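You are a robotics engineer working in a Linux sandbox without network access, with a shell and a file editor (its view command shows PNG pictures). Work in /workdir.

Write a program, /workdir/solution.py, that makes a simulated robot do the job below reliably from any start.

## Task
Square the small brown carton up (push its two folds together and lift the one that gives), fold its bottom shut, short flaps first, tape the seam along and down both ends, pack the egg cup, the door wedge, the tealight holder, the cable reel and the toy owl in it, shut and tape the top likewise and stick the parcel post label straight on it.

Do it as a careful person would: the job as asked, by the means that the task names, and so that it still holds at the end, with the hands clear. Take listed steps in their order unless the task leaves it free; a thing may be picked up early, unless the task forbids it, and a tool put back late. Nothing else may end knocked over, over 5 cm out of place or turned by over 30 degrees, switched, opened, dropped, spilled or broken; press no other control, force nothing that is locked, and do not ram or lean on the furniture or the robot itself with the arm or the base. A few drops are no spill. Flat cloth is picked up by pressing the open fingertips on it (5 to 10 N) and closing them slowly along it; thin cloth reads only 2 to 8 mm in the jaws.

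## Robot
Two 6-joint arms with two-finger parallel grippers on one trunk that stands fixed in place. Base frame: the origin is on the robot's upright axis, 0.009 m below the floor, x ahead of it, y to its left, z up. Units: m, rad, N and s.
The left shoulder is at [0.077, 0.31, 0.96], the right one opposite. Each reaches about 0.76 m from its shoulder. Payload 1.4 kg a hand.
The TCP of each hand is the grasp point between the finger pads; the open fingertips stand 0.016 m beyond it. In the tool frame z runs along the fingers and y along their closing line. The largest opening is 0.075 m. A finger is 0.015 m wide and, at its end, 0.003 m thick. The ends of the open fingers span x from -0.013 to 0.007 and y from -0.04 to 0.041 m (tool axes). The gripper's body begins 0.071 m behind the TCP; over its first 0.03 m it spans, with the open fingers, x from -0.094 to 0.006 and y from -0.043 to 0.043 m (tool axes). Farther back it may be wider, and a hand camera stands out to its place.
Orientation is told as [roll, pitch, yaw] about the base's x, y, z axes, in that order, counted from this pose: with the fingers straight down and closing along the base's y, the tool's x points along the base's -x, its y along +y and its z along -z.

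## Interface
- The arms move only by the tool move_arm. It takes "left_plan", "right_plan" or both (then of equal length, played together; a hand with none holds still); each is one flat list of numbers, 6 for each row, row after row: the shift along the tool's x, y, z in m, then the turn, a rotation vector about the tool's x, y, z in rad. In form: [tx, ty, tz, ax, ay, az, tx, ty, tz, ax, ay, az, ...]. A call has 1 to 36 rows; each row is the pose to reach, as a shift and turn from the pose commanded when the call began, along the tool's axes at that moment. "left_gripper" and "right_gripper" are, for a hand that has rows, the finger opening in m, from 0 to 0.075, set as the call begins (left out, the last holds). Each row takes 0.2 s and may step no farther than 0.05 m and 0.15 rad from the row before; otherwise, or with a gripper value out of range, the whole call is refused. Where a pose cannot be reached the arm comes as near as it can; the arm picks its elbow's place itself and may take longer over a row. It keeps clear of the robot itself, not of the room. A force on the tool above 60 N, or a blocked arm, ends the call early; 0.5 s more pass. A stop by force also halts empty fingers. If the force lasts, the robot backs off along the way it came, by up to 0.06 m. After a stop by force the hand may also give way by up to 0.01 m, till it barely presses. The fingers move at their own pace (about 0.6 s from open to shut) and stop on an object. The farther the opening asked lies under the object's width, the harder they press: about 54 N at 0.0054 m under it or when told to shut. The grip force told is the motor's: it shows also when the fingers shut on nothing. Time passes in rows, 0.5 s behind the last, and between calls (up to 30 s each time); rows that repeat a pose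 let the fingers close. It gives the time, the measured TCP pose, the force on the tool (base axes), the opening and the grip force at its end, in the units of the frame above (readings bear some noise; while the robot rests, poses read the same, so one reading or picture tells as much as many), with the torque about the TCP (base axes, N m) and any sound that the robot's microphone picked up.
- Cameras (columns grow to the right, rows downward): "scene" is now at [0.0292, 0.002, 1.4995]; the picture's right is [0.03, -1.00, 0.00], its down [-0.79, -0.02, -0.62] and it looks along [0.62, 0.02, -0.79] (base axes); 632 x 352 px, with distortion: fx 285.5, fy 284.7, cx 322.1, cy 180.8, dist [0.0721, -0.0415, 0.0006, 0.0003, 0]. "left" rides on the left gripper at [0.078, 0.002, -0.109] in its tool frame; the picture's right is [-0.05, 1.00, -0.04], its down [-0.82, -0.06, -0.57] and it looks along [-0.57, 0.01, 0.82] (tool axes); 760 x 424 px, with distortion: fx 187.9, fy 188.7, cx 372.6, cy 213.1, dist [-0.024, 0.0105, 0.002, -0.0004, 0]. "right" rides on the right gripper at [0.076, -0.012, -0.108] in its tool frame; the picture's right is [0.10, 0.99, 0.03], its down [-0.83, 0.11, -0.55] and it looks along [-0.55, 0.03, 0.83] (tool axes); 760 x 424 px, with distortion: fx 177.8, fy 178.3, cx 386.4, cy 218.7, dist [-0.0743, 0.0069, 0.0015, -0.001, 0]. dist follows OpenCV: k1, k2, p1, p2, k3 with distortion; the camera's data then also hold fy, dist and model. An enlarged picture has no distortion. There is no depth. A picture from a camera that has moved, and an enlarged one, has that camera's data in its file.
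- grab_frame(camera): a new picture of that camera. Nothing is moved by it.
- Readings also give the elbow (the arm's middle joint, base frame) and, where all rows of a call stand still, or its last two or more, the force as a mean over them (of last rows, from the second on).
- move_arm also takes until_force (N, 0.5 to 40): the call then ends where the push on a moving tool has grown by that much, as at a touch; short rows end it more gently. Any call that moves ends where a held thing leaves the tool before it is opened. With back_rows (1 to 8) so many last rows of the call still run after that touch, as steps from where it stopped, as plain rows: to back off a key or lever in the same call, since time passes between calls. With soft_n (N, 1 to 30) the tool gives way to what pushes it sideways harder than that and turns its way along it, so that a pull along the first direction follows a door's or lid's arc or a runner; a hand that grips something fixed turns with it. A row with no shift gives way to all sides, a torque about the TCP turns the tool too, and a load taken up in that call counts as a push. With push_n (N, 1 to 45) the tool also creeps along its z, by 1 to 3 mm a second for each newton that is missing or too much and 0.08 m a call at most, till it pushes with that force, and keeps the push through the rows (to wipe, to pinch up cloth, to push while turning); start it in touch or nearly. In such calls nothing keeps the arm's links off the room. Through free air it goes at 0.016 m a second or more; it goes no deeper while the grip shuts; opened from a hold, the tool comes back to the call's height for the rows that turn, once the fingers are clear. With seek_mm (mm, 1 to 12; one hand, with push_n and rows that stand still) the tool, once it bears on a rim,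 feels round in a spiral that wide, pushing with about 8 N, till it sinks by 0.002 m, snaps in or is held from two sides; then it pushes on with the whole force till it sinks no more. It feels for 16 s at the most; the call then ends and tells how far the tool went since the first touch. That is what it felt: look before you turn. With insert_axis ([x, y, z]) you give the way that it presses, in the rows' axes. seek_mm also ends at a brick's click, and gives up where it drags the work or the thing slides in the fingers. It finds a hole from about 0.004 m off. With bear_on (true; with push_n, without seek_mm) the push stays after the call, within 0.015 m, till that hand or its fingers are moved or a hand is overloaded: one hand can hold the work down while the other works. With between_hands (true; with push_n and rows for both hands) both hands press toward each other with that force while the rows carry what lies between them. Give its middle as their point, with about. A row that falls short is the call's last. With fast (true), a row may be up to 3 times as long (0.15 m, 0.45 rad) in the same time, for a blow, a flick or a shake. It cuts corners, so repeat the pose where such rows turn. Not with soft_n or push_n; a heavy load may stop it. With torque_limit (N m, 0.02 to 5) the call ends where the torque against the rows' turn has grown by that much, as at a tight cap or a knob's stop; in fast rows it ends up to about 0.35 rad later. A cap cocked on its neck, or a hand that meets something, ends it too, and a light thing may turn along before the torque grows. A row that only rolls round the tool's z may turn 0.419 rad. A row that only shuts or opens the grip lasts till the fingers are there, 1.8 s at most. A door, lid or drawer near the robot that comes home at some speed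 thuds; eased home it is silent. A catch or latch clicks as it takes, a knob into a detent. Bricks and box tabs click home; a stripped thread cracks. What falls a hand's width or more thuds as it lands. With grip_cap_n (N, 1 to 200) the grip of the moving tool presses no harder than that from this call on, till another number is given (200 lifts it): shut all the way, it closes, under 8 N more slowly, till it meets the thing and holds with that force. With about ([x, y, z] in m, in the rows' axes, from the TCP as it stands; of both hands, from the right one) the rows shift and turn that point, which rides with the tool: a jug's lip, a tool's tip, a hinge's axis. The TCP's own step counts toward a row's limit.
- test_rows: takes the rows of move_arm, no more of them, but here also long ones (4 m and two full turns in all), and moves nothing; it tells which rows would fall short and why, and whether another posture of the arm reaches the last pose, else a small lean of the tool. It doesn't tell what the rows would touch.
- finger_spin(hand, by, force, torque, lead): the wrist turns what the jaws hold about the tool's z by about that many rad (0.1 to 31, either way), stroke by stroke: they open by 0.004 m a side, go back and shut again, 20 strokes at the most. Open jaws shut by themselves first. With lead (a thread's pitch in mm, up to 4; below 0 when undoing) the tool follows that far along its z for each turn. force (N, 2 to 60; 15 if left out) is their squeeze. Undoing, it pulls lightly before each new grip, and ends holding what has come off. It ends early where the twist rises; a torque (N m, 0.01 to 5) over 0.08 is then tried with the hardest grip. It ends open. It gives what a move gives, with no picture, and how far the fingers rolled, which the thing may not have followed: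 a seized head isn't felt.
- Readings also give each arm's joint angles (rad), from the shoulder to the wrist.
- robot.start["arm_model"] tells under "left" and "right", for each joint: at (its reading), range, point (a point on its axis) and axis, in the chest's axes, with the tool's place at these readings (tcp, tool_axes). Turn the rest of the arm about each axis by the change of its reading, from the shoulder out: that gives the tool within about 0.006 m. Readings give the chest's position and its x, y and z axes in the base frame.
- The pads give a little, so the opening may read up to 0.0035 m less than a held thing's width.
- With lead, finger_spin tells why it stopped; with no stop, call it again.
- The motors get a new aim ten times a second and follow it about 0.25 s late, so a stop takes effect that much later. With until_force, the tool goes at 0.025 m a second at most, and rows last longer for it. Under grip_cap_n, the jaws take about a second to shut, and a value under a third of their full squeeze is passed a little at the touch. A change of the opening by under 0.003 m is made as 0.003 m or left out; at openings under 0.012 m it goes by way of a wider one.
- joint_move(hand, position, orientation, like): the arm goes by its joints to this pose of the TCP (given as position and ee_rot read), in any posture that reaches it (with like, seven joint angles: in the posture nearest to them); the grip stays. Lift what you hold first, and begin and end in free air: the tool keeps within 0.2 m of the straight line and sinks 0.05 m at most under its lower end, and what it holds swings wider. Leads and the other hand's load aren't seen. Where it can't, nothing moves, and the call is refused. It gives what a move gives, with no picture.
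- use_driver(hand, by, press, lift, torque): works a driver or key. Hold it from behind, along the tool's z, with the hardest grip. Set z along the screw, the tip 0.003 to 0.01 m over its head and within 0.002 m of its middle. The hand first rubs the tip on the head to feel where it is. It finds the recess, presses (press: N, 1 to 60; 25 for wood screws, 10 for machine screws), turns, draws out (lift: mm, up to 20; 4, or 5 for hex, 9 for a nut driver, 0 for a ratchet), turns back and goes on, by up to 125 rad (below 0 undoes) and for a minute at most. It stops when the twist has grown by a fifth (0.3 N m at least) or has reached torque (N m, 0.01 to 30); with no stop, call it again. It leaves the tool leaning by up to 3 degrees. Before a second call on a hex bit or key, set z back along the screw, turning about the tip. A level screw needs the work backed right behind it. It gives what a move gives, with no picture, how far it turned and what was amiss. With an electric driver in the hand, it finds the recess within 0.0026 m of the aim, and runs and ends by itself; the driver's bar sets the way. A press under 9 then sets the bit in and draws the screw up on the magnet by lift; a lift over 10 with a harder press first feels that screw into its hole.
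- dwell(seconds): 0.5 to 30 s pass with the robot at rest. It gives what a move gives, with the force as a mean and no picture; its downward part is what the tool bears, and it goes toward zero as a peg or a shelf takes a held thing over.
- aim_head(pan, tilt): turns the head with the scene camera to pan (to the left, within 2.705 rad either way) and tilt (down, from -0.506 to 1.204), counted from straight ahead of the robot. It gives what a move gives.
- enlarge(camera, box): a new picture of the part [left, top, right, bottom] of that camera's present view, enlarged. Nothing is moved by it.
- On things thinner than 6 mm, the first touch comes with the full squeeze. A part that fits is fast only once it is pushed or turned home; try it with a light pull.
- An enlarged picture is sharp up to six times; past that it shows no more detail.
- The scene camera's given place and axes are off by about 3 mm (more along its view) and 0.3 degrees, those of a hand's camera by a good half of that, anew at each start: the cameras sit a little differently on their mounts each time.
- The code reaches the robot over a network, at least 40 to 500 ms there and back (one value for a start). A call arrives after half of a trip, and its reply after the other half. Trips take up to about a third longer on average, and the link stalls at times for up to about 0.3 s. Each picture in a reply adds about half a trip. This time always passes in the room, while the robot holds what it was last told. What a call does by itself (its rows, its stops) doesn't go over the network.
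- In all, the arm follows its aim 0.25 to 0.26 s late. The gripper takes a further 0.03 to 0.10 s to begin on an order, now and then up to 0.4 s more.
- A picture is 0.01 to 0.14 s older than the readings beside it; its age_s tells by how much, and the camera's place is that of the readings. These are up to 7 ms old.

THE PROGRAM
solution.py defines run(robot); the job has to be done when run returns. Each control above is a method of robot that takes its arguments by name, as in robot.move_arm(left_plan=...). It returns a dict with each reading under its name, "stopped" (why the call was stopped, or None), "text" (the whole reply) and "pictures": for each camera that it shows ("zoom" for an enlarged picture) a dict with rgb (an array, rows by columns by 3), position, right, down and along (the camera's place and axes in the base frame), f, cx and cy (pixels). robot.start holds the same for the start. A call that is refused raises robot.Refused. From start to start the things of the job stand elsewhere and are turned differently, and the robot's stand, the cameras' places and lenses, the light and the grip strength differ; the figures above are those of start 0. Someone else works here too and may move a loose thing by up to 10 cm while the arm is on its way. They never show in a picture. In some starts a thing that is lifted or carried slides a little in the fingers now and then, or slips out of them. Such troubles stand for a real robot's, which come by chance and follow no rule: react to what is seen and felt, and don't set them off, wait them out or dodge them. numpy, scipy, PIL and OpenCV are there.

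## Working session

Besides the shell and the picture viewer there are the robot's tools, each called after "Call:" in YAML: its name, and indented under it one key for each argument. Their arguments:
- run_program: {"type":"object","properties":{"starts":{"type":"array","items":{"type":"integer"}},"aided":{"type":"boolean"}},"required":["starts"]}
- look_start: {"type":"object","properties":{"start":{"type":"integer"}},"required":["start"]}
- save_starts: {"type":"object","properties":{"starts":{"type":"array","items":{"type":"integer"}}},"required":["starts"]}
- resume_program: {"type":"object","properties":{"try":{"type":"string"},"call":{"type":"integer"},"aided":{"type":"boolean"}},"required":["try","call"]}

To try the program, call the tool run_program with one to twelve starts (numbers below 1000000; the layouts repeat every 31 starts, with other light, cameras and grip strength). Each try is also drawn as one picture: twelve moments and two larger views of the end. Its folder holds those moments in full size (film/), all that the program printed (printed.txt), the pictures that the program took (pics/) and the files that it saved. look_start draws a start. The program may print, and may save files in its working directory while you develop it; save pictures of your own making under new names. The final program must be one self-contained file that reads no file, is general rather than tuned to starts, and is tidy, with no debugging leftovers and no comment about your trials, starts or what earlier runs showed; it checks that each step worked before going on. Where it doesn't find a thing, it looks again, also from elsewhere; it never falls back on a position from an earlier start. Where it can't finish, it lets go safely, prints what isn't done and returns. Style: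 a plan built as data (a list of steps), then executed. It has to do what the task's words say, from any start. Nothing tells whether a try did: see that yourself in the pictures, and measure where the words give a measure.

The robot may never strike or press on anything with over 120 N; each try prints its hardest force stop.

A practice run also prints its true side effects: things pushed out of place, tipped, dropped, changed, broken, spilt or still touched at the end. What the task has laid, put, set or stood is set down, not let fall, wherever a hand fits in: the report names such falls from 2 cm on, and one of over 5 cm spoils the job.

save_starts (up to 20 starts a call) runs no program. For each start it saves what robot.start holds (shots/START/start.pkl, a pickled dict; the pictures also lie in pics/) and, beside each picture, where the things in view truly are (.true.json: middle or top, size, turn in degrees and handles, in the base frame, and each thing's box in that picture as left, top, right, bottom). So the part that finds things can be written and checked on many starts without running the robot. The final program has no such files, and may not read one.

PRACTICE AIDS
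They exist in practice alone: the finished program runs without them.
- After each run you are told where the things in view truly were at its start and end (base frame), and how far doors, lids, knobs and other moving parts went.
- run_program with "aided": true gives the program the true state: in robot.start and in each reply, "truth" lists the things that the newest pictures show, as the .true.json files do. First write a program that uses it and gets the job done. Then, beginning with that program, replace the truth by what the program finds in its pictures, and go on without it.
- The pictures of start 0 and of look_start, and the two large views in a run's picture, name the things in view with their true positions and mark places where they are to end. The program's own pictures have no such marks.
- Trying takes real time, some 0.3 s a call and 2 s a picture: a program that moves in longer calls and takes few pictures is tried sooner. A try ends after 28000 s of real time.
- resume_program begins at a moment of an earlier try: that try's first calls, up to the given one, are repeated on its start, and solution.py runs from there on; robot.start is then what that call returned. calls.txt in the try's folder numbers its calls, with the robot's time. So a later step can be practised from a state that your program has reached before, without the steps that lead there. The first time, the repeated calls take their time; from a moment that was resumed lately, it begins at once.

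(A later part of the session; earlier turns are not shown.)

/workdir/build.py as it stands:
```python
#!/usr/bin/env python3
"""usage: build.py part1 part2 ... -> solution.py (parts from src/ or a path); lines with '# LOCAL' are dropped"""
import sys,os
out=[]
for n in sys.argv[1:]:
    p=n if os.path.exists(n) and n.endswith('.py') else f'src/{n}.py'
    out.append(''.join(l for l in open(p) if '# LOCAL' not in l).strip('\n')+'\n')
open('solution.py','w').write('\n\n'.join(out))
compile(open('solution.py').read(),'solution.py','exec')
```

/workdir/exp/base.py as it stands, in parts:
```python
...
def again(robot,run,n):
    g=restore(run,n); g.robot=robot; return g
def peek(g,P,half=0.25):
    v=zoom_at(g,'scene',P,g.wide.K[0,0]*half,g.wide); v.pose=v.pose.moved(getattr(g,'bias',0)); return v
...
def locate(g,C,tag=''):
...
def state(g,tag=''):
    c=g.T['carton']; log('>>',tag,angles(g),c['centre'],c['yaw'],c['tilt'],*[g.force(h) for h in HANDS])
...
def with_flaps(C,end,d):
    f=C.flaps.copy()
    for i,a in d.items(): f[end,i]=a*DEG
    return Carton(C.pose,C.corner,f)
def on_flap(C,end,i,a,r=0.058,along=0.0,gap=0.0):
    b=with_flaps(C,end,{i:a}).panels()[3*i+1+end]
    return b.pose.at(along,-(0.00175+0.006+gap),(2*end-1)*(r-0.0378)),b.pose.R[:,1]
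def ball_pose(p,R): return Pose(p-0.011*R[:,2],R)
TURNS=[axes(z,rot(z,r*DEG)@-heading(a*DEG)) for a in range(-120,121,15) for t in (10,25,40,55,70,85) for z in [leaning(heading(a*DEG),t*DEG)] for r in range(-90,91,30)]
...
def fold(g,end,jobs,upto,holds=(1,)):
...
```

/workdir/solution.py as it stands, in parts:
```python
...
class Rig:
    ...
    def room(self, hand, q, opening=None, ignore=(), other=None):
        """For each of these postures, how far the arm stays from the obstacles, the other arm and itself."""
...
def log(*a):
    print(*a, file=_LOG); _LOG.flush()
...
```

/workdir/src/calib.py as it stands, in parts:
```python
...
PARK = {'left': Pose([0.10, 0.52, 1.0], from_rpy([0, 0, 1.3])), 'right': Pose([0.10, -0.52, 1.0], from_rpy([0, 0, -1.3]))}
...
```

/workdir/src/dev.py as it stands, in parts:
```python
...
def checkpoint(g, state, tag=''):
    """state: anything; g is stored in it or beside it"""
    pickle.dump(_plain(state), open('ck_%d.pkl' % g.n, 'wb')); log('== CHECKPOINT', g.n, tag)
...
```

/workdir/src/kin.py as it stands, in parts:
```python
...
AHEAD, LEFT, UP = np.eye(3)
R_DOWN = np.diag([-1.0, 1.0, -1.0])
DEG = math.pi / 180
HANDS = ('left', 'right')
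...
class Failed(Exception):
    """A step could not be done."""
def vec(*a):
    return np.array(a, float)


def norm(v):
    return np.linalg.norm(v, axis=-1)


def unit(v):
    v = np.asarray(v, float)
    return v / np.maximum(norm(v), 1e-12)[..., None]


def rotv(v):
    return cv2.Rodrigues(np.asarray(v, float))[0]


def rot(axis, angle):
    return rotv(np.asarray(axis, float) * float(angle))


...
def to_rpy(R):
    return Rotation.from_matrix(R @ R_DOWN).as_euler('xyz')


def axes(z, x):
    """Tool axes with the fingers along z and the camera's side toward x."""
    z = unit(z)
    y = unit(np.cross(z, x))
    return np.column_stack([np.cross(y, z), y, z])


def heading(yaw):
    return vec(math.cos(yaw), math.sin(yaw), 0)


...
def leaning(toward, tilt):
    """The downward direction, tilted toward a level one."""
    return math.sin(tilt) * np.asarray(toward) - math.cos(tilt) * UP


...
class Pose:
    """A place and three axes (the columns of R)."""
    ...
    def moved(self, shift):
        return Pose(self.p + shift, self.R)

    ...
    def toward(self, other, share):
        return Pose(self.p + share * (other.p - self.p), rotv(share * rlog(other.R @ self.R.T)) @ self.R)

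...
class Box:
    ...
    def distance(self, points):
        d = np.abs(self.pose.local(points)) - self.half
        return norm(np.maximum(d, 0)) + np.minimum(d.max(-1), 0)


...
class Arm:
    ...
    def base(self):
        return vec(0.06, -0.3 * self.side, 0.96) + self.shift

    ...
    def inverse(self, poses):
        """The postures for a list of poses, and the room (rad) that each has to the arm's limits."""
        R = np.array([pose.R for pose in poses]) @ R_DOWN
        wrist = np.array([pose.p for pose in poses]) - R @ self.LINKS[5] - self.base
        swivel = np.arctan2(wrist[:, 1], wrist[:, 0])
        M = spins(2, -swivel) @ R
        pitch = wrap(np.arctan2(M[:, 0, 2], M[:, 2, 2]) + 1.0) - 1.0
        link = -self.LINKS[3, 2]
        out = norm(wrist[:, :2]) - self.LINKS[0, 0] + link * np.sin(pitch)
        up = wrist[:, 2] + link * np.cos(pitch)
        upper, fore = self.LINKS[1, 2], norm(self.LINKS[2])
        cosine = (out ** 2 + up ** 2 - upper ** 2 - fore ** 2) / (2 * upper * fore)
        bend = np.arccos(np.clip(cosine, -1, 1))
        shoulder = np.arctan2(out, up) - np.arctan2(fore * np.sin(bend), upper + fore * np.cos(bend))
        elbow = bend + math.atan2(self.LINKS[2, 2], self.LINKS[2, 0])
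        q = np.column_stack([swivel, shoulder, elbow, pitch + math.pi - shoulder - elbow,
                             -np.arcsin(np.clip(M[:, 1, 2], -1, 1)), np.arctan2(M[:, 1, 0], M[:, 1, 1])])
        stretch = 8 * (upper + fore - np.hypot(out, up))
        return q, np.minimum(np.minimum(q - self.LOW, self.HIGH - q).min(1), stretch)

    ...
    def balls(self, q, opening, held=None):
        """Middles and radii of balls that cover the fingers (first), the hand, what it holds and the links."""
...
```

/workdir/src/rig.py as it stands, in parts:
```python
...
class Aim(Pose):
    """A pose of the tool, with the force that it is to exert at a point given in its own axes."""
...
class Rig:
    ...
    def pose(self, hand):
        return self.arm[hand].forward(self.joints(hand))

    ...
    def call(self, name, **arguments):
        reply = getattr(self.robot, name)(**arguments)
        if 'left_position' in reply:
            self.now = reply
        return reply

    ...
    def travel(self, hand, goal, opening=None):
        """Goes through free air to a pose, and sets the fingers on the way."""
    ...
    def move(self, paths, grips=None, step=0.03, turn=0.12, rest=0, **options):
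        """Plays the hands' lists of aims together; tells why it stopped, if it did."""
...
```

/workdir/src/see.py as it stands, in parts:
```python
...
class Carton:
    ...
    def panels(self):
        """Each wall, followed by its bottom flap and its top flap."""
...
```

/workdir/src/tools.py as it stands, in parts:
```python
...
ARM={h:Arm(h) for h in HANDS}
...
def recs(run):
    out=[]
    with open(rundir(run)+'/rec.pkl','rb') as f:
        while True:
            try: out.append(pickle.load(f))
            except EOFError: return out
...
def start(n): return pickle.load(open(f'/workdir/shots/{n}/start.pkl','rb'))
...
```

Call:
resume_program:
  try: "026_start6"
  call: 121
  aided: true

```text
start 6: the program ran to its end; ended at 540 s after 19 calls; force stops 0; side effects: none; picture: runs/027_start6/film.png
truly, at the start (base frame, m): small brown carton middle [0.425, -0.142, 0.747], turned -108.0 degrees; egg cup middle [0.553, 0.073, 0.771], turned -117.0 degrees; small brown carton inside top [0.382, -0.128, 0.823], turned -108.0 degrees; door wedge middle [0.495, 0.215, 0.765], turned -164.0 degrees; tealight holder middle [0.479, 0.135, 0.765], turned 154.0 degrees; cable reel middle [0.552, 0.139, 0.762], turned 97.0 degrees; toy owl middle [0.485, 0.058, 0.77], turned -80.0 degrees; parcel post label middle [0.663, -0.077, 0.82], turned -96.0 degrees; small brown carton left bottom flap middle [0.354, -0.083, 0.753], turned to 0.0 degrees (shut 90.0, open 0.0); small brown carton front bottom flap middle [0.34, -0.115, 0.747], turned to 0.0 degrees (shut 90.0, open 0.0); small brown carton left wall middle [0.435, -0.108, 0.753], turned to 2.0 degrees (shut 90.0, open 0.0); small brown carton back bottom flap middle [0.295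, -0.258, 0.756], turned to 0.0 degrees (shut 90.0, open 0.0); small brown carton back wall middle [0.379, -0.285, 0.756], turned to 178.0 degrees (shut 90.0, open 0.0); small brown carton right bottom flap middle [0.288, -0.292, 0.749], turned to -0.0 degrees (shut 90.0, open 0.0); small brown carton left top flap middle [0.516, -0.134, 0.753], turned to 0.0 degrees (shut 90.0, open 0.0); small brown carton front top flap middle [0.509, -0.168, 0.747], turned to 0.0 degrees (shut 90.0, open 0.0)
truly, at the end (base frame, m): small brown carton middle [0.345, -0.184, 0.871], turned -86.0 degrees; egg cup middle [0.555, 0.074, 0.771], turned -117.0 degrees; small brown carton inside top [0.422, -0.178, 0.916], turned -86.0 degrees; door wedge middle [0.497, 0.215, 0.765], turned -164.0 degrees; tealight holder middle [0.481, 0.135, 0.765], turned 155.0 degrees; cable reel middle [0.554, 0.14, 0.762], turned 97.0 degrees; toy owl middle [0.488, 0.058, 0.77], turned -80.0 degrees; parcel post label middle [0.663, -0.077, 0.82], turned -96.0 degrees; small brown carton left bottom flap middle [0.416, -0.107, 0.926], turned to 78.3 degrees (shut 90.0, open 0.0); small brown carton right bottom flap middle [0.429, -0.255, 0.913], turned to 97.7 degrees (shut 90.0, open 0.0); small brown carton back bottom flap middle [0.5, -0.179, 0.96], turned to -1.2 degrees (shut 90.0, open 0.0); small brown carton left wall middle [0.415, -0.07, 0.871], turned to 87.7 degrees (shut 90.0, open 0.0); small brown carton right wall middle [0.43, -0.293, 0.871], turned to 87.7 degrees (shut 90.0, open 0.0); small brown carton front bottom flap middle [0.345, -0.184, 0.96], turned to -0.6 degrees (shut 90.0, open 0.0); small brown carton back wall middle [0.499, -0.179, 0.871], turned to 92.3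 degrees (shut 90.0, open 0.0); small brown carton left top flap middle [0.415, -0.07, 0.786], turned to -0.0 degrees (shut 90.0, open 0.0)
truly, parts that move: small brown carton left bottom flap turns from 90 (shut) to 0 (open) degrees: 0 at the start, 0 to 138 on the way, 78.3 at the end; small brown carton front bottom flap turns from 90 (shut) to 0 (open) degrees: 0 at the start, -0.6 to 0.1 on the way, -0.6 at the end; small brown carton left wall turns from 90 (shut) to 0 (open) degrees: 2 at the start, 2 to 92.4 on the way, 87.7 at the end; small brown carton back bottom flap turns from 90 (shut) to 0 (open) degrees: 0 at the start, -15.9 to 0 on the way, -1.2 at the end; small brown carton back wall turns from 90 (shut) to 0 (open) degrees: 178 at the start, 87.6 to 178 on the way, 92.3 at the end; small brown carton right bottom flap turns from 90 (shut) to 0 (open) degrees: -0 at the start, -0 to 160.3 on the way, 97.7 at the end; small brown carton left top flap turns from 90 (shut) to 0 (open) degrees: 0 at the start, 0 to 0 on the way, -0 at the end; small brown carton front top flap turns from 90 (shut) to 0 (open) degrees: 0 at the start, 0 to 0 on the way, 0 at the end
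```

```bash
cd /workdir && ./lg; ALL=1 ./zs - 4 316
```

```text
runs/027_start6
orient left [0.4219 -0.0960 0.9735 | 35.5 -45.2 -150.2] slack 0.42 room 0.020
orient left [0.4229 -0.1125 0.9545 | 22.8 -33.8 -127.0] slack 0.34 room -0.008
orient right [0.4387 -0.2590 0.9737 | 10.0 0.0 -75.0] slack 0.33 room 0.013
orient right [0.4378 -0.2425 0.9547 | 0.0 -25.0 -75.0] slack 0.18 room 0.010
>> 60 bbf:-1 btf:0? bw:92 fbf:0 ftf:1? lbf:54 ltf:0 lw:87 rbf:58 rtf:0 rw:87 [0.354, -0.184, 0.871] -85.0 90 [-2.4  1.7 -0.5] [0.2 0.6 1.5]
>> 120 bbf:-1 btf:0? bw:92 fbf:0 ftf:1? lbf:138 ltf:0 lw:88 rbf:87 rtf:0 rw:88 [0.357, -0.172, 0.871] -85.0 90 [2.  3.1 8. ] [  0.2 -10.8  15.4]
>> 135 bbf:-1 btf:0? bw:91 fbf:0 ftf:1? lbf:135 ltf:0 lw:88 rbf:114 rtf:0 rw:88 [0.36, -0.171, 0.871] -86.0 90 [2.4 2.1 8.7] [-2.2 -5.2 15.2]
>> 150 bbf:-1 btf:0? bw:91 fbf:0 ftf:1? lbf:132 ltf:0 lw:88 rbf:136 rtf:0? rw:88 [0.361, -0.171, 0.871] -86.0 90 [ 2.9 -1.   7.6] [-2.7  1.6 15.7]
>> 60 bbf:-1 btf:0? bw:90 fbf:0 ftf:1? lbf:77 ltf:0 lw:89 rbf:80 rtf:0? rw:89 [0.35, -0.188, 0.871] -85.0 90 [ 1.8 -0.8  0.5] [-0.2 -1.3 -1.2]
>>  bbf:-1 btf:0? bw:90 fbf:0 ftf:1? lbf:77 ltf:0 lw:89 rbf:80 rtf:0? rw:89 [0.35, -0.188, 0.871] -85.0 90 [ 1.8 -0.8  0.5] [-0.2 -1.3 -1.2]
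>> 150 bbf:-1 btf:0? bw:90 fbf:0 ftf:1? lbf:130 ltf:0 lw:89 rbf:156 rtf:0 rw:89 [0.351, -0.182, 0.871] -85.0 90 [ 0.6 -1.8  8.9] [-0.9  2.8  2.4]
>>  bbf:-1 btf:0? bw:90 fbf:0 ftf:1? lbf:130 ltf:0 lw:89 rbf:156 rtf:0 rw:89 [0.351, -0.182, 0.871] -85.0 90 [ 0.8 -0.7  8. ] [0.2 2.5 3. ]
>> 60 bbf:-1 btf:0? bw:90 fbf:0 ftf:1? lbf:78 ltf:0 lw:89 rbf:94 rtf:0 rw:89 [0.348, -0.189, 0.871] -85.0 90 [ 1.1 -1.2  0.4] [-0.6 -0.1 -0.6]
>>  bbf:-1 btf:0? bw:90 fbf:0 ftf:1? lbf:78 ltf:0 lw:89 rbf:94 rtf:0 rw:89 [0.348, -0.189, 0.871] -85.0 90 [ 1.1 -1.2  0.4] [-0.6 -0.1 -0.6]
>> 150 bbf:-1 btf:0? bw:92 fbf:0 ftf:1? lbf:130 ltf:0 lw:87 rbf:160 rtf:0 rw:87 [0.347, -0.175, 0.871] -86.0 90 [ 1.4 -2.6  7.3] [-1.6  2.8  0.7]
>>  bbf:-1 btf:0? bw:92 fbf:0 ftf:1? lbf:130 ltf:0 lw:87 rbf:160 rtf:0 rw:87 [0.347, -0.175, 0.871] -86.0 90 [ 1.9 -3.1  6.1] [-0.4  1.9  1. ]
>> 60 bbf:-1 btf:0? bw:92 fbf:0 ftf:1? lbf:78 ltf:0 lw:87 rbf:97 rtf:0 rw:87 [0.345, -0.184, 0.871] -86.0 90 [ 1.5 -1.5  0.3] [-0.5  0.7  0.5]
>>  bbf:-1 btf:0? bw:92 fbf:0 ftf:1? lbf:78 ltf:0 lw:87 rbf:97 rtf:0 rw:87 [0.345, -0.184, 0.871] -86.0 90 [ 1.5 -1.5  0.3] [-0.5  0.7  0.5]
>>  bbf:-1 btf:0? bw:92 fbf:0 ftf:1? lbf:78 ltf:0 lw:87 rbf:97 rtf:0 rw:87 [0.345, -0.184, 0.871] -86.0 90 [ 1.4 -1.3  0.9] [-0.3  0.2 -0.5]
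== CHECKPOINT 140 short
4
```

View /workdir/tmp/a.png

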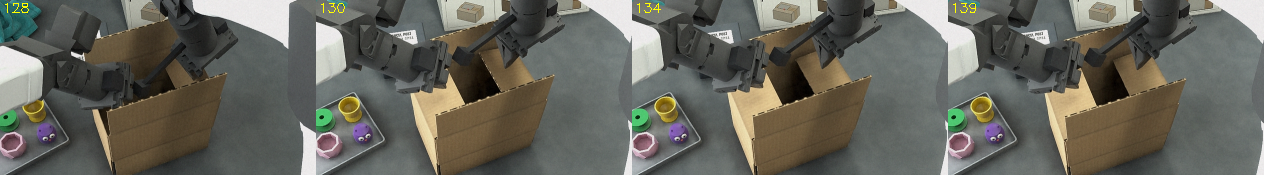

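```bash
cd /workdir
cat > exp/e8.py <<'E'
def run(robot):
    g=again(robot,'027',140); C=g.C; C.flaps[0,:2]=vec(78,97)*DEG; C.pose.p+=[-0.008,0,0]; g.obstacles['carton']=C.panels()
    I={'left':3,'right':2}
    P=fold(g,0,{h:(I[h],0) for h in HANDS},90)
    def go(A,gap=0,F=5): g.move({h:[Aim(P[h](a,gap),F*on_flap(C,0,I[h],a)[1]) for a in A] for h in P},step=0.012,rest=2); state(g,A[-1])
    pk=lambda: peek(g,C.pose.p+0.05*UP,0.42)
    go([0],0,0);go([15]); pk(); go([30]); go([45,60]); pk(); go([75,90],F=7); pk(); go([90],F=10); go([70,50,35],0.005,0); pk(); state(g)
    go([50],0,0); go([70,90],F=8); g.call('dwell',seconds=30);g.call('dwell',seconds=30)
    for F in (6,4,2): go([90],F=F)
    go([70,50,35],0.005,0); pk(); state(g)
    for h in HANDS: g.travel(h,PARK[h])
    C.flaps[0]=vec(90,97,55,55)*DEG; locate(g,C)
    checkpoint(g,g,'long')
E
./build.py kin rig see calib dev exp/base.py exp/e8.py
```

```text
(no output)
```

Call:
resume_program:
  try: "027_start6"
  call: 140
  aided: true

```text
start 6: the program crashed; ended at 550 s after 2 calls; force stops 0; side effects: none; picture: runs/028_start6/film.png
truly, at the start (base frame, m): small brown carton middle [0.425, -0.142, 0.747], turned -108.0 degrees; egg cup middle [0.553, 0.073, 0.771], turned -117.0 degrees; small brown carton inside top [0.382, -0.128, 0.823], turned -108.0 degrees; door wedge middle [0.495, 0.215, 0.765], turned -164.0 degrees; tealight holder middle [0.479, 0.135, 0.765], turned 154.0 degrees; cable reel middle [0.552, 0.139, 0.762], turned 97.0 degrees; toy owl middle [0.485, 0.058, 0.77], turned -80.0 degrees; parcel post label middle [0.663, -0.077, 0.82], turned -96.0 degrees; small brown carton left bottom flap middle [0.354, -0.083, 0.753], turned to 0.0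 degrees (shut 90.0, open 0.0); small brown carton front bottom flap middle [0.34, -0.115, 0.747], turned to 0.0 degrees (shut 90.0, open 0.0); small brown carton left wall middle [0.435, -0.108, 0.753], turned to 2.0 degrees (shut 90.0, open 0.0); small brown carton back bottom flap middle [0.295, -0.258, 0.756], turned to 0.0 degrees (shut 90.0, open 0.0); small brown carton back wall middle [0.379, -0.285, 0.756], turned to 178.0 degrees (shut 90.0, open 0.0); small brown carton right bottom flap middle [0.288, -0.292, 0.749], turned to -0.0 degrees (shut 90.0, open 0.0); small brown carton left top flap middle [0.516, -0.134, 0.753], turned to 0.0 degrees (shut 90.0, open 0.0); small brown carton front top flap middle [0.509, -0.168, 0.747], turned to 0.0 degrees (shut 90.0, open 0.0)
truly, at the end (base frame, m): small brown carton middle [0.345, -0.184, 0.871], turned -86.0 degrees; egg cup middle [0.555, 0.074, 0.771], turned -117.0 degrees; small brown carton inside top [0.422, -0.178, 0.916], turned -86.0 degrees; door wedge middle [0.497, 0.215, 0.765], turned -164.0 degrees; tealight holder middle [0.481, 0.135, 0.765], turned 155.0 degrees; cable reel middle [0.554, 0.14, 0.762], turned 97.0 degrees; toy owl middle [0.488, 0.058, 0.77], turned -80.0 degrees; parcel post label middle [0.663, -0.077, 0.82], turned -96.0 degrees; small brown carton front bottom flap middle [0.345, -0.184, 0.96], turned to -0.6 degrees (shut 90.0, open 0.0); small brown carton back bottom flap middle [0.5, -0.179, 0.96], turned to -1.2 degrees (shut 90.0, open 0.0); small brown carton back wall middle [0.499, -0.179, 0.871], turned to 92.3 degrees (shut 90.0, open 0.0); small brown carton right bottom flap middle [0.429, -0.255, 0.913], turned to 97.7 degrees (shut 90.0, open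 0.0); small brown carton left bottom flap middle [0.416, -0.107, 0.926], turned to 78.3 degrees (shut 90.0, open 0.0); small brown carton right wall middle [0.43, -0.293, 0.871], turned to 87.7 degrees (shut 90.0, open 0.0); small brown carton left wall middle [0.415, -0.07, 0.871], turned to 87.7 degrees (shut 90.0, open 0.0); small brown carton front top flap middle [0.346, -0.184, 0.783], turned to 0.6 degrees (shut 90.0, open 0.0)
truly, parts that move: small brown carton left bottom flap turns from 90 (shut) to 0 (open) degrees: 0 at the start, 0 to 138 on the way, 78.3 at the end; small brown carton front bottom flap turns from 90 (shut) to 0 (open) degrees: 0 at the start, -0.6 to 0.1 on the way, -0.6 at the end; small brown carton left wall turns from 90 (shut) to 0 (open) degrees: 2 at the start, 2 to 89.7 on the way, 87.7 at the end; small brown carton back bottom flap turns from 90 (shut) to 0 (open) degrees: 0 at the start, -1.2 to 0 on the way, -1.2 at the end; small brown carton back wall turns from 90 (shut) to 0 (open) degrees: 178 at the start, 90.3 to 178 on the way, 92.3 at the end; small brown carton right bottom flap turns from 90 (shut) to 0 (open) degrees: -0 at the start, -0 to 160.3 on the way, 97.7 at the end; small brown carton left top flap turns from 90 (shut) to 0 (open) degrees: 0 at the start, 0 to 0 on the way, -0 at the end; small brown carton front top flap turns from 90 (shut) to 0 (open) degrees: 0 at the start, 0 to 0.6 on the way, 0.6 at the end
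Traceback (most recent call last):
  File "solution.py", line 928, in run
    P=fold(g,0,{h:(I[h],0) for h in HANDS},90)
  File "solution.py", line 921, in fold
    g.travel(h,P[h](a0,0.015),0)
    ~~~~~~~~^^^^^^^^^^^^^^^^^^^^
  File "solution.py", line 388, in travel
    raise Failed('the %s arm was stopped on its way: %s' % (hand, stopped))
<run_path>.Failed: the right arm was stopped on its way: out of reach
```

```bash
cd /workdir && ./lg; ALL=1 ./zs - 3 420
```

```text
runs/028_start6
orient left [0.3224 -0.1842 0.9798 | 36.0 -18.7 -126.1] slack 0.39 room 0.013
orient left [0.3919 -0.1778 0.9580 | 36.0 -18.7 -126.1] slack 0.40 room 0.012
orient right [0.5237 -0.1706 0.9799 | 13.1 -21.5 -2.5] slack 0.25 room 0.002
orient right [0.4527 -0.1771 0.9582 | 13.1 -21.5 -2.5] slack 0.65 room 0.013
     !! right hand out of reach, approached as far as the arm can: row 18 (row 18: the arm would meet the other arm; short by 0.007 m and 0.052 rad)
Traceback (most recent call last):
  File "/workdir/./zs", line 10, in <module>
    sheet(ims,int(a[2])); print(len(ims))
    ~~~~~^^^^^^^^^^^^^^^
  File "/workdir/src/tools.py", line 30, in sheet
    h=max(i.shape[0] for i in ims); w=max(i.shape[1] for i in ims)
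ValueError: max() iterable argument is empty
```

View /workdir/tmp/a.png

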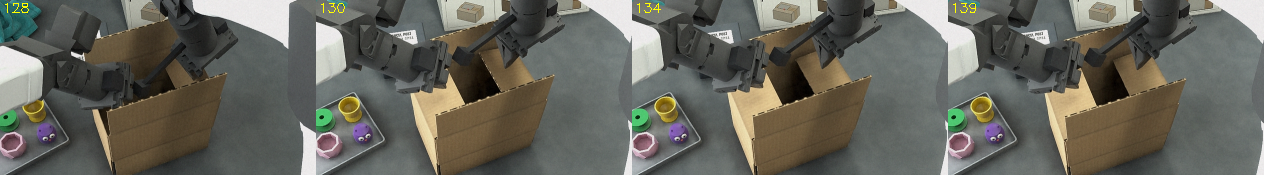

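```bash
cd /workdir && python3 - <<'E'
s=open('src/kin.py').read()
s=s.replace('''        """The postures for a list of poses, and the room (rad) that each has to the arm's limits."""
        R = np.array([pose.R for pose in poses]) @ R_DOWN
        wrist = np.array([pose.p for pose in poses]) - R @ self.LINKS[5] - self.base
''','''        """The postures for a list of poses, and the room (rad) that each has to the arm's limits."""
        return self.solve(np.array([pose.p for pose in poses]), np.array([pose.R for pose in poses]))

    def solve(self, p, R):
        R = R @ R_DOWN
        wrist = p - R @ self.LINKS[5] - self.base
''')
open('src/kin.py','w').write(s)
E
cat > src/touch.py <<'E'
from see import *  # LOCAL

# ---------------------------------------------------------------- choosing how to hold the hands

TIP = vec(0, 0, 0.011)
TIP_RADIUS = 0.006


def all_turns(spacing=14 * DEG):
    """Tool axes, evenly spread, with the fingers anywhere from straight down to level."""
    turns = []
    for tilt in np.arange(0.5, 7) * spacing:
        for yaw in np.linspace(-math.pi, math.pi, round(2 * math.pi * math.sin(tilt) / spacing), endpoint=False):
            z = leaning(heading(yaw), tilt)
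            turns += [axes(z, rot(z, roll) @ -heading(yaw)) for roll in np.arange(16) * math.pi / 8]
    return np.array(turns)


TURNS = all_turns()


class Stage:
    """The poses among which a hand may choose at one moment, their costs, and the boxes that are about then."""

    def __init__(self, p, R, boxes, opening=0.0, cost=0.0, free=2):
        self.p, self.R, self.boxes, self.opening, self.free = p, R, boxes, opening, free
        self.cost = cost + np.zeros(len(p))


def touching(point, push, boxes):
    """Any pose with the shut fingertips at this point; it is stiffest with the fingers along the push."""
    return Stage(point - TURNS @ TIP, TURNS, boxes, cost=0.3 * (1 - TURNS[:, :, 2] @ unit(push)))


def shortfall(value, wanted):
    return np.maximum(1 - value / wanted, 0) ** 2


def sift(rig, hand, stage, ignore, keep=400):
    """Keeps a stage's best poses, with their postures, balls and costs."""
    q, slack = rig.arm[hand].solve(stage.p, stage.R)
    kept = np.flatnonzero(slack > 0.02)
    if not len(kept):
        raise Failed('the %s arm cannot reach there' % hand)
    middles, radii = rig.balls(hand, q[kept], stage.opening)
    gaps = np.min([box.distance(middles) for box in stage.boxes], 0) - radii
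    gaps[:, np.r_[:stage.free, 9:9 + stage.free]] = 1
    cost = (stage.cost[kept] + 1.5 * shortfall(slack[kept], 0.3) + shortfall(gaps[:, :18].min(1), 0.008) +
            2 * shortfall(gaps[:, 18:].min(1), 0.02) + 2 * shortfall(rig.room(hand, q[kept], stage.opening, ignore), 0.02))
    best = np.argsort(cost)[:keep]
    return dict(p=stage.p[kept][best], R=stage.R[kept][best], q=q[kept][best], cost=cost[best],
                middles=middles[best], radii=radii)


def cheapest(choices, others):
    """The cheapest smooth way through the stages' choices that stays off the other arm's balls."""
    total, steps = 0, []
    for k, choice in enumerate(choices):
        if k:
            sums = total + 2 * (((choice['q'][:, None] - choices[k - 1]['q']) * [1, .5, .5, 1, 1, .6]) ** 2).sum(-1)
            steps.append(sums.argmin(1))
            total = sums.min(1)
        total = total + choice['cost']
        if others:
            middles, radii = others[k]
            gaps = (norm(choice['middles'][:, :, None] - middles) - radii).min(-1) - choice['radii']
            total = total + 3 * shortfall((gaps + 0.02 * (np.arange(gaps.shape[1]) < 18)).min(1), 0.06)
    picks = [int(total.argmin())]
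    for step in steps[::-1]:
        picks.insert(0, step[picks[0]])
    return total.min(), picks


def steer(rig, stages, ignore=()):
    """Picks a pose at each stage for one hand or both; gives them and their mean cost."""
    ignore = ('carton', *ignore) + (('arm',) if len(stages) == 2 else ())
    choices = {h: [sift(rig, h, s, ignore) for s in stages[h]] for h in stages}
    results = []
    for order in itertools.permutations(stages):
        picks, costs, others = {}, {}, None
        for h in order * len(order):
            costs[h], picks[h] = cheapest(choices[h], others)
            others = [(c['middles'][i], c['radii']) for c, i in zip(choices[h], picks[h])]
        results.append((sum(costs[h] / len(picks[h]) for h in stages), picks))
    cost, picks = min(results, key=lambda r: r[0])
    log('steer %.2f' % cost, {h: np.round([c['cost'][i] for c, i in zip(choices[h], picks[h])], 1) for h in stages})  # DEV
    return {h: [Pose(c['p'][i], c['R'][i]) for c, i in zip(choices[h], picks[h])] for h in stages}, cost
E
python3 - <<'E'
s=open('/workdir/exp/base.py').read()
i=s.index('def ball_pose')
s=s[:i]+'''def fold(g,end,I,A,along=0.0,r=0.058):
    C=g.C; sc=lambda a: with_flaps(C,end,{j:a for j in I.values()}).panels()
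    W,_=steer(g,{h:[touching(*on_flap(C,end,i,a,r,along),sc(a)) for a in A] for h,i in I.items()})
    def P(h,a,gap=0,F=0):
        k=np.interp(a,A,range(len(A))); j=min(int(k),len(A)-2); R=W[h][j].toward(W[h][j+1],k-j).R
        p,n=on_flap(C,end,I[h],a,r,along,gap); return Aim(Pose(p-R@TIP,R),F*n)
    return P
'''
open('/workdir/exp/base.py','w').write(s)
E
cat > exp/e8.py <<'E'
def run(robot):
    g=again(robot,'027',140); C=g.C; C.flaps[0,:2]=vec(78,97)*DEG; C.pose.p+=[-0.008,0,0]; g.obstacles['carton']=C.panels()
    I={'left':3,'right':2}; t=time.time()
    P=fold(g,0,I,[0,22,45,68,90]); log(time.time()-t)
    for h in HANDS: g.travel(h,P(h,0,0.015),0)
    def go(A,gap=0,F=5): g.move({h:[P(h,a,gap,F) for a in A] for h in I},step=0.012,rest=2); state(g,A[-1])
    pk=lambda: peek(g,C.pose.p+0.05*UP,0.42)
    go([0],0,0);go([15]); pk(); go([30]); go([45,60]); pk(); go([75,90],F=7); pk(); go([90],F=10); go([70,50,35],0.005,0); pk(); state(g)
    go([50],0,0); go([70,90],F=8); g.call('dwell',seconds=30)
    for F in (6,4,2): go([90],F=F)
    go([70,50,35],0.005,0); pk(); state(g)
    C.flaps[0]=vec(90,97,55,55)*DEG; g.obstacles['carton']=C.panels()
    for h in HANDS: g.travel(h,PARK[h])
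    locate(g,C)
    checkpoint(g,g,'long')
E
cat > mk <<'E'
#!/bin/bash
cd /workdir; ./build.py kin rig see calib touch dev exp/base.py exp/$1.py
E
chmod +x mk; ./mk e8
cat > src/fake.py <<'E'
"""dry run of solution.py with a kinematic stand-in: python3 src/fake.py run n"""
import sys,os,runpy,pickle,glob,time
sys.path.insert(0,'/workdir/src')
import tools
from tools import *
class Fake:
    class Refused(Exception): pass
    def __init__(s,run,n):
        rs=[r for r in recs(run) if r['n']<=n and 'left_position' in r]; s.now=dict(rs[-1]); s.now['truth']=[]; s.now['text']=''; s.now['stopped']=None
        s.start=dict(s.now,pictures=start(6)['pictures']); s.t=0
    def __getattr__(s,name):
        def f(**k):
            if name in('grab_frame','enlarge'): return dict(text='',pictures={'zoom' if name=='enlarge' else k['camera']:s.start['pictures'][k['camera']]})
            s.now=dict(s.now)
            if name=='move_arm':
                rig=sys._getframe(1).f_locals['self']
                for h in HANDS:
                    if h+'_plan' in k:
                        r=k[h+'_plan'][-6:]; p=rig.sent[h]*Pose(r[:3],rotv(r[3:])); q=ARM[h].inverse([p])[0][0]; d=ARM[h].side
                        s.now[h+'_position']=list(p.p); s.now[h+'_ee_rot']=list(to_rpy(p.R)); s.now[h+'_joint angles']=[d*q[0],q[1],0,q[2],q[3],math.pi/2-d*q[4],-d*q[5]]
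                        s.now[h+'_gripper_width']=k.get(h+'_gripper',s.now[h+'_gripper_width']); n=len(k[h+'_plan'])/30
                s.t+=n+.7
            return s.now
        return f
os.makedirs('/workdir/tmp/fake',exist_ok=True); os.chdir('/workdir/tmp/fake')
G=runpy.run_path('/workdir/solution.py'); g=G['run'].__globals__
def _loc(gg,C,tag=''): gg.C=C; gg.obstacles['carton']=C.panels(); return C
g['locate']=_loc
r=Fake(sys.argv[1],int(sys.argv[2])); t=time.time()
try: G['run'](r)
finally: os.system("grep -v '^#[0-9]* [a-z_]* t=\\|^     [lr] \\|^>>' log.txt | cut -c1-220"); print('sim %.0f s, cpu %.0f s'%(r.t,time.time()-t))
E
python3 src/fake.py 027 140
```

```text
steer 0.90 {'left': array([0.1, 0.1, 0.1, 0.1, 0.4]), 'right': array([1.5, 0.6, 0.1, 0.1, 0. ])}
1.041893720626831
     !! 
     !! 
     !! 
     !! 
     !! 
     !! 
     !! 
     !! 
     !! 
     !! 
     !! 
     !! 
     !! 
     !! 
     !! 
     !! 
     !! 
     !! 
     !! 
== CHECKPOINT 164 long
sim 51 s, cpu 2 s
```

```bash
cd /workdir && sed -i "s/s.now\['text'\]=''/s.now['text']='clock'/" src/fake.py
```

```text
(no output)
```

Call:
resume_program:
  try: "027_start6"
  call: 140
  aided: true

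```text
start 6: the program ran to its end; ended at 625 s after 25 calls; force stops 0; side effects: none; picture: runs/029_start6/film.png
truly, at the start (base frame, m): small brown carton middle [0.425, -0.142, 0.747], turned -108.0 degrees; egg cup middle [0.553, 0.073, 0.771], turned -117.0 degrees; small brown carton inside top [0.382, -0.128, 0.823], turned -108.0 degrees; door wedge middle [0.495, 0.215, 0.765], turned -164.0 degrees; tealight holder middle [0.479, 0.135, 0.765], turned 154.0 degrees; cable reel middle [0.552, 0.139, 0.762], turned 97.0 degrees; toy owl middle [0.485, 0.058, 0.77], turned -80.0 degrees; parcel post label middle [0.663, -0.077, 0.82], turned -96.0 degrees; small brown carton left bottom flap middle [0.354, -0.083, 0.753], turned to 0.0 degrees (shut 90.0, open 0.0); small brown carton front bottom flap middle [0.34, -0.115, 0.747], turned to 0.0 degrees (shut 90.0, open 0.0); small brown carton left wall middle [0.435, -0.108, 0.753], turned to 2.0 degrees (shut 90.0, open 0.0); small brown carton back bottom flap middle [0.295, -0.258, 0.756], turned to 0.0 degrees (shut 90.0, open 0.0); small brown carton back wall middle [0.379, -0.285, 0.756], turned to 178.0 degrees (shut 90.0, open 0.0); small brown carton right bottom flap middle [0.288, -0.292, 0.749], turned to -0.0 degrees (shut 90.0, open 0.0); small brown carton left top flap middle [0.516, -0.134, 0.753], turned to 0.0 degrees (shut 90.0, open 0.0); small brown carton front top flap middle [0.509, -0.168, 0.747], turned to 0.0 degrees (shut 90.0, open 0.0)
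truly, at the end (base frame, m): small brown carton middle [0.39, -0.064, 0.871], turned -151.0 degrees; egg cup middle [0.555, 0.074, 0.771], turned -117.0 degrees; small brown carton inside top [0.427, -0.132, 0.916], turned -151.0 degrees; door wedge middle [0.497, 0.215, 0.765], turned -164.0 degrees; tealight holder middle [0.481, 0.135, 0.765], turned 155.0 degrees; cable reel middle [0.554, 0.14, 0.762], turned 97.0 degrees; toy owl middle [0.488, 0.058, 0.77], turned -80.0 degrees; parcel post label middle [0.663, -0.077, 0.82], turned -96.0 degrees; blue tape gun middle [0.342, -0.709, 0.774], turned -115.0 degrees; small brown carton right wall middle [0.326, -0.187, 0.871], turned to 87.6 degrees (shut 90.0, open 0.0); small brown carton right bottom flap middle [0.36, -0.17, 0.913], turned to 97.3 degrees (shut 90.0, open 0.0)
truly, parts that move: small brown carton left bottom flap turns from 90 (shut) to 0 (open) degrees: 0 at the start, 0 to 80.3 on the way, 78.3 at the end; small brown carton front bottom flap turns from 90 (shut) to 0 (open) degrees: 0 at the start, -0.6 to 10.6 on the way, 1.3 at the end; small brown carton left wall turns from 90 (shut) to 0 (open) degrees: 2 at the start, 2 to 89.3 on the way, 87.6 at the end; small brown carton back bottom flap turns from 90 (shut) to 0 (open) degrees: 0 at the start, -1.2 to 30.4 on the way, 15 at the end; small brown carton back wall turns from 90 (shut) to 0 (open) degrees: 178 at the start, 90.7 to 178 on the way, 92.4 at the end; small brown carton right bottom flap turns from 90 (shut) to 0 (open) degrees: -0 at the start, -0 to 97.7 on the way, 97.3 at the end; small brown carton left top flap turns from 90 (shut) to 0 (open) degrees: 0 at the start, 0 to 0 on the way, -0 at the end; small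 brown carton front top flap turns from 90 (shut) to 0 (open) degrees: 0 at the start, -3.6 to 5.5 on the way, 2.6 at the end
```

```bash
cd /workdir && ./lg; ALL=1 ./zs - 3 420
```

```text
runs/029_start6
steer 0.90 {'left': array([0.1, 0.1, 0.1, 0.1, 0.4]), 'right': array([1.5, 0.6, 0.1, 0.1, 0. ])}
1.1129467487335205
>> 0 bbf:0 btf:0 bw:92 fbf:1 ftf:0 lbf:78 ltf:0 lw:87 rbf:97 rtf:0 rw:87 [0.338, -0.184, 0.871] -86.0 90 [-1.7  0.5  0. ] [ 1.8 -0.2  0.9]
>> 15 bbf:17 btf:0 bw:90 fbf:10 ftf:0 lbf:78 ltf:0? lw:89 rbf:97 rtf:0 rw:89 [0.34, -0.187, 0.871] -87.0 90 [-6.1  0.8  1.2] [6.  0.4 1.8]
>> 30 bbf:19 btf:0 bw:91 fbf:9 ftf:0 lbf:78 ltf:0? lw:88 rbf:97 rtf:0? rw:88 [0.343, -0.187, 0.871] -86.0 90 [-9.1 -0.5  0.9] [7.9 0.8 1.4]
>> 60 bbf:27 btf:0? bw:92 fbf:1 ftf:0 lbf:79 ltf:0? lw:87 rbf:97 rtf:0? rw:87 [0.357, -0.194, 0.871] -82.0 90 [-8.5  0.5  2.1] [8.1 1.  6.4]
>> 90 bbf:30 btf:0? bw:92 fbf:0 ftf:-3 lbf:80 ltf:0 lw:87 rbf:97 rtf:0? rw:87 [0.362, -0.192, 0.871] -82.0 90 [-9.2  0.7  3.4] [7.8 0.8 9.9]
>> 90 bbf:30 btf:0? bw:92 fbf:1 ftf:-3 lbf:80 ltf:0 lw:87 rbf:97 rtf:0? rw:87 [0.362, -0.193, 0.871] -82.0 90 [-8.7  0.1  7.6] [ 5.7  0.7 10.2]
>> 35 bbf:24 btf:0? bw:92 fbf:1 ftf:1 lbf:79 ltf:0 lw:87 rbf:97 rtf:0? rw:87 [0.366, -0.199, 0.871] -79.0 90 [-1.3 -1.5 -0.4] [0.8 0.4 0.3]
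>>  bbf:24 btf:0? bw:92 fbf:1 ftf:1 lbf:79 ltf:0 lw:87 rbf:97 rtf:0? rw:87 [0.366, -0.199, 0.871] -79.0 90 [-1.3 -1.5 -0.4] [0.8 0.4 0.3]
>> 50 bbf:25 btf:0? bw:92 fbf:2 ftf:1 lbf:79 ltf:0 lw:87 rbf:97 rtf:0? rw:87 [0.365, -0.199, 0.871] -78.0 90 [-4.6 -0.3  0.7] [5.  1.3 3.5]
>> 90 bbf:26 btf:0? bw:92 fbf:0 ftf:5 lbf:78 ltf:0 lw:87 rbf:97 rtf:0? rw:87 [0.352, -0.203, 0.871] -81.0 88 [-7.9  2.1 -0.6] [8.  1.  6.8]
>> 90 bbf:26 btf:0? bw:92 fbf:0 ftf:5 lbf:79 ltf:0 lw:87 rbf:97 rtf:0? rw:87 [0.352, -0.203, 0.871] -81.0 88 [-7.2  1.2 -1.8] [7.4 0.9 5. ]
>> 90 bbf:26 btf:0? bw:92 fbf:0 ftf:2 lbf:79 ltf:0 lw:87 rbf:97 rtf:0? rw:87? [0.353, -0.205, 0.871] -82.0 87 [-7.7  2.8 -1.4] [ 6.9 -1.   5.1]
>> 90 bbf:25 btf:0? bw:92 fbf:0 ftf:0 lbf:79 ltf:0 lw:87 rbf:97 rtf:0? rw:87? [0.355, -0.206, 0.872] -82.0 86 [-6.4  1.3 -2.1] [ 7.7 -0.4  4. ]
>> 35 bbf:24 btf:0? bw:92 fbf:1 ftf:2 lbf:78 ltf:0 lw:87 rbf:97 rtf:0? rw:87 [0.377, -0.213, 0.871] -77.0 85 [-0.3 -2.2  0. ] [ 0.5 -0.3 -0.1]
>>  bbf:24 btf:0? bw:92 fbf:1 ftf:2 lbf:78 ltf:0 lw:87 rbf:97 rtf:0? rw:87 [0.377, -0.213, 0.871] -77.0 85 [-0.3 -2.2  0. ] [ 0.5 -0.3 -0.1]
locate  [ 0.4349 -0.1355  0.8719] yaw -87.0 corner 97.1 [86. 97. 55. 56.  1. -1.  0. -1.] 0.31 | front [ 0.3594 -0.1488  0.8718] [0.39, -0.064, 0.871] -151.0 bbf:15 btf:0 bw:92 fbf:1 ftf:2? lbf:78 ltf:0? lw:87 rbf:97 rtf:0? rw:87
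== CHECKPOINT 165 long
6
```

View /workdir/tmp/a.png

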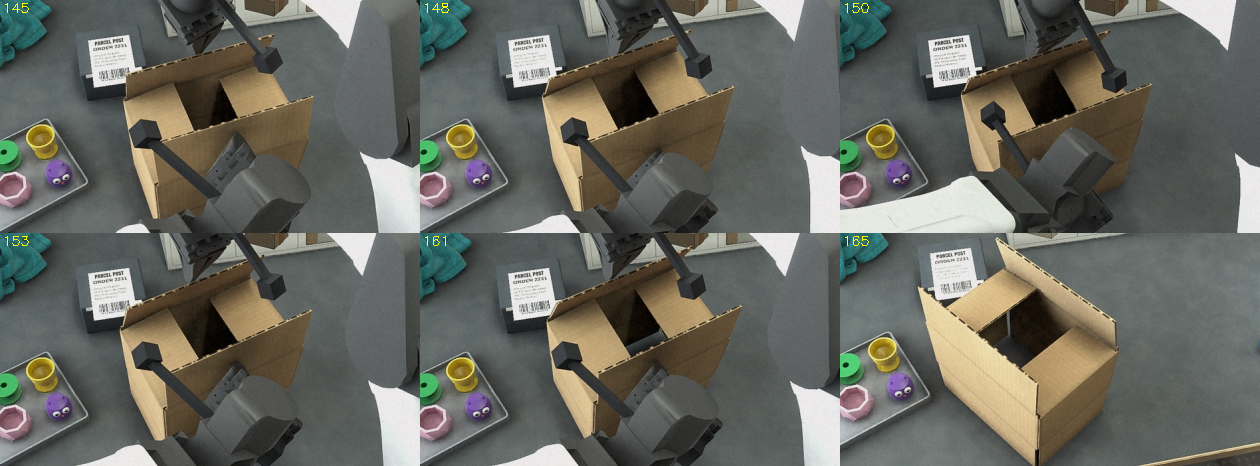

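```bash
cd /workdir
cat > exp/e8.py <<'E'
def run(robot):
    g=again(robot,'026',106); C=g.C
    pk=lambda: peek(g,C.pose.p+0.05*UP,0.42)
    def go(A,gap=0,F=4): g.move({h:[P(h,a,gap,F) for a in A] for h in I},step=0.012,rest=2); state(g,A[-1])
    I={'left':0,'right':1}; P=fold(g,0,I,[0,30,60,90,120,150])
    for h in HANDS: g.travel(h,P(h,0,0.015),0)
    go([0],0,0); go([15,30,45,60,75,90]); go([105,120,135]); go([150]); pk(); go([135,120,100,80],0.005,0)
    C.flaps[0,:2]=90*DEG; g.obstacles['carton']=C.panels(); g.move({h:g.aim[h].moved(0.08*UP) for h in HANDS})
    for h in HANDS: g.travel(h,PARK[h])
    C=locate(g,C); checkpoint(g,g,'short')
    if min(g.T[n+' bottom flap']['now'] for n in HANDS)<85 and robot.start['truth']: return
    I={'left':3,'right':2}
    P=fold(g,0,I,[0,22,45,68,90],r=0.06)
    for h in HANDS: g.travel(h,P(h,0,0.015),0)
    go([0],0,0);go([15],F=6); pk(); go([30],F=6); go([45,60],F=6); pk(); go([75,90],F=7); pk(); go([90],F=10)
    g.call('dwell',seconds=30)
    for F in (6,4,2): go([90],F=F)
    go([70,50,35],0.005,0); pk(); state(g)
    C.flaps[0]=vec(90,90,50,50)*DEG; g.obstacles['carton']=C.panels(); g.move({h:g.aim[h].moved(0.04*UP) for h in HANDS})
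    for h in HANDS: g.travel(h,PARK[h])
    locate(g,C)
    checkpoint(g,g,'long')
E
./mk e8; python3 src/fake.py 026 106
```

```text
steer 0.97 {'left': array([0.1, 0. , 0. , 0.1, 0.2, 1.4]), 'right': array([0.2, 0. , 0. , 0.1, 0.2, 1. ])}
== CHECKPOINT 118 short
steer 0.77 {'left': array([0. , 0. , 0.1, 0.1, 0.2]), 'right': array([1.2, 0.4, 0.1, 0.1, 0. ])}
== CHECKPOINT 139 long
sim 86 s, cpu 3 s
```

Call:
resume_program:
  try: "026_start6"
  call: 106
  aided: true

```text
start 6: the program ran to its end; ended at 393 s after 13 calls; force stops 0; side effects: none; picture: runs/030_start6/film.png
truly, at the start (base frame, m): small brown carton middle [0.425, -0.142, 0.747], turned -108.0 degrees; egg cup middle [0.553, 0.073, 0.771], turned -117.0 degrees; small brown carton inside top [0.382, -0.128, 0.823], turned -108.0 degrees; door wedge middle [0.495, 0.215, 0.765], turned -164.0 degrees; tealight holder middle [0.479, 0.135, 0.765], turned 154.0 degrees; cable reel middle [0.552, 0.139, 0.762], turned 97.0 degrees; toy owl middle [0.485, 0.058, 0.77], turned -80.0 degrees; parcel post label middle [0.663, -0.077, 0.82], turned -96.0 degrees; small brown carton left bottom flap middle [0.354, -0.083, 0.753], turned to 0.0 degrees (shut 90.0, open 0.0); small brown carton front bottom flap middle [0.34, -0.115, 0.747], turned to 0.0 degrees (shut 90.0, open 0.0); small brown carton left wall middle [0.435, -0.108, 0.753], turned to 2.0 degrees (shut 90.0, open 0.0); small brown carton back bottom flap middle [0.295, -0.258, 0.756], turned to 0.0 degrees (shut 90.0, open 0.0); small brown carton back wall middle [0.379, -0.285, 0.756], turned to 178.0 degrees (shut 90.0, open 0.0); small brown carton right bottom flap middle [0.288, -0.292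, 0.749], turned to -0.0 degrees (shut 90.0, open 0.0); small brown carton left top flap middle [0.516, -0.134, 0.753], turned to 0.0 degrees (shut 90.0, open 0.0); small brown carton front top flap middle [0.509, -0.168, 0.747], turned to 0.0 degrees (shut 90.0, open 0.0)
truly, at the end (base frame, m): small brown carton middle [0.356, -0.182, 0.871], turned -85.0 degrees; egg cup middle [0.555, 0.074, 0.771], turned -117.0 degrees; small brown carton inside top [0.432, -0.174, 0.916], turned -85.0 degrees; door wedge middle [0.497, 0.215, 0.765], turned -164.0 degrees; tealight holder middle [0.481, 0.135, 0.765], turned 155.0 degrees; cable reel middle [0.554, 0.14, 0.762], turned 97.0 degrees; toy owl middle [0.488, 0.058, 0.77], turned -80.0 degrees; parcel post label middle [0.663, -0.077, 0.82], turned -96.0 degrees; blue tape gun middle [0.342, -0.709, 0.774], turned -115.0 degrees; small brown carton front bottom flap middle [0.356, -0.182, 0.96], turned to 0.1 degrees (shut 90.0, open 0.0); small brown carton right wall middle [0.443, -0.288, 0.871], turned to 88.0 degrees (shut 90.0, open 0.0); small brown carton right bottom flap middle [0.441, -0.25, 0.923], turned to 82.7 degrees (shut 90.0, open 0.0)
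truly, parts that move: small brown carton left bottom flap turns from 90 (shut) to 0 (open) degrees: 0 at the start, 0 to 158.7 on the way, 85.6 at the end; small brown carton front bottom flap turns from 90 (shut) to 0 (open) degrees: 0 at the start, 0 to 0.1 on the way, 0.1 at the end; small brown carton left wall turns from 90 (shut) to 0 (open) degrees: 2 at the start, 2 to 92.4 on the way, 88 at the end; small brown carton back bottom flap turns from 90 (shut) to 0 (open) degrees: 0 at the start, -15.9 to 0 on the way, -1.2 at the end; small brown carton back wall turns from 90 (shut) to 0 (open) degrees: 178 at the start, 87.6 to 178 on the way, 92 at the end; small brown carton right bottom flap turns from 90 (shut) to 0 (open) degrees: -0 at the start, -0 to 153.2 on the way, 82.7 at the end; small brown carton left top flap turns from 90 (shut) to 0 (open) degrees: 0 at the start, 0 to 0 on the way, -0 at the end; small brown carton front top flap turns from 90 (shut) to 0 (open) degrees: 0 at the start, 0 to 1.7 on the way, 1.7 at the end
```

```bash
cd /workdir && ./lg; ALL=1 ./zs - 4 316
```

```text
runs/030_start6
steer 0.97 {'left': array([0.1, 0. , 0. , 0.1, 0.2, 1.4]), 'right': array([0.2, 0. , 0. , 0.1, 0.2, 1. ])}
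>> 0 bbf:-1 btf:0? bw:92 fbf:0 ftf:1 lbf:1 ltf:0 lw:88 rbf:0 rtf:0 rw:88 [0.355, -0.182, 0.871] -85.0 90 [-0.7  1.8 -1.4] [ 0.7 -1.4  0.6]
>> 90 bbf:-1 btf:0? bw:92 fbf:0 ftf:1 lbf:90 ltf:0 lw:88 rbf:85 rtf:0 rw:88 [0.356, -0.182, 0.871] -85.0 90 [-1.  -0.6  3. ] [ 0.8 -1.   4.4]
>> 135 bbf:-1 btf:0? bw:92 fbf:0 ftf:1? lbf:141 ltf:0 lw:88 rbf:137 rtf:0 rw:88 [0.356, -0.182, 0.871] -85.0 90 [-1.4 -0.6  1.9] [-1.4  2.3  1.3]
>> 150 bbf:-1 btf:0? bw:92 fbf:0 ftf:1? lbf:158 ltf:0 lw:88 rbf:153 rtf:0 rw:88 [0.356, -0.182, 0.871] -85.0 90 [-1.4  1.1  1. ] [-1.2  2.   1.5]
>> 80 bbf:-1 btf:0? bw:92 fbf:0 ftf:1? lbf:85 ltf:0 lw:88 rbf:82 rtf:0 rw:88 [0.356, -0.182, 0.871] -85.0 90 [ 0.3 -1.7  0.5] [-0.4 -0.1 -1.1]
locate  [ 0.4306 -0.1765  0.8717] yaw -84.6 corner 87.8 [90. 90. -3. -0. -0.  1.  0.  2.] 0.97 | front [ 0.354  -0.1809  0.8715] [0.356, -0.182, 0.871] -85.0 bbf:-1 btf:0 bw:92 fbf:0 ftf:1? lbf:85 ltf:0 lw:88 rbf:82 rtf:0 rw:88
== CHECKPOINT 119 short
2
```

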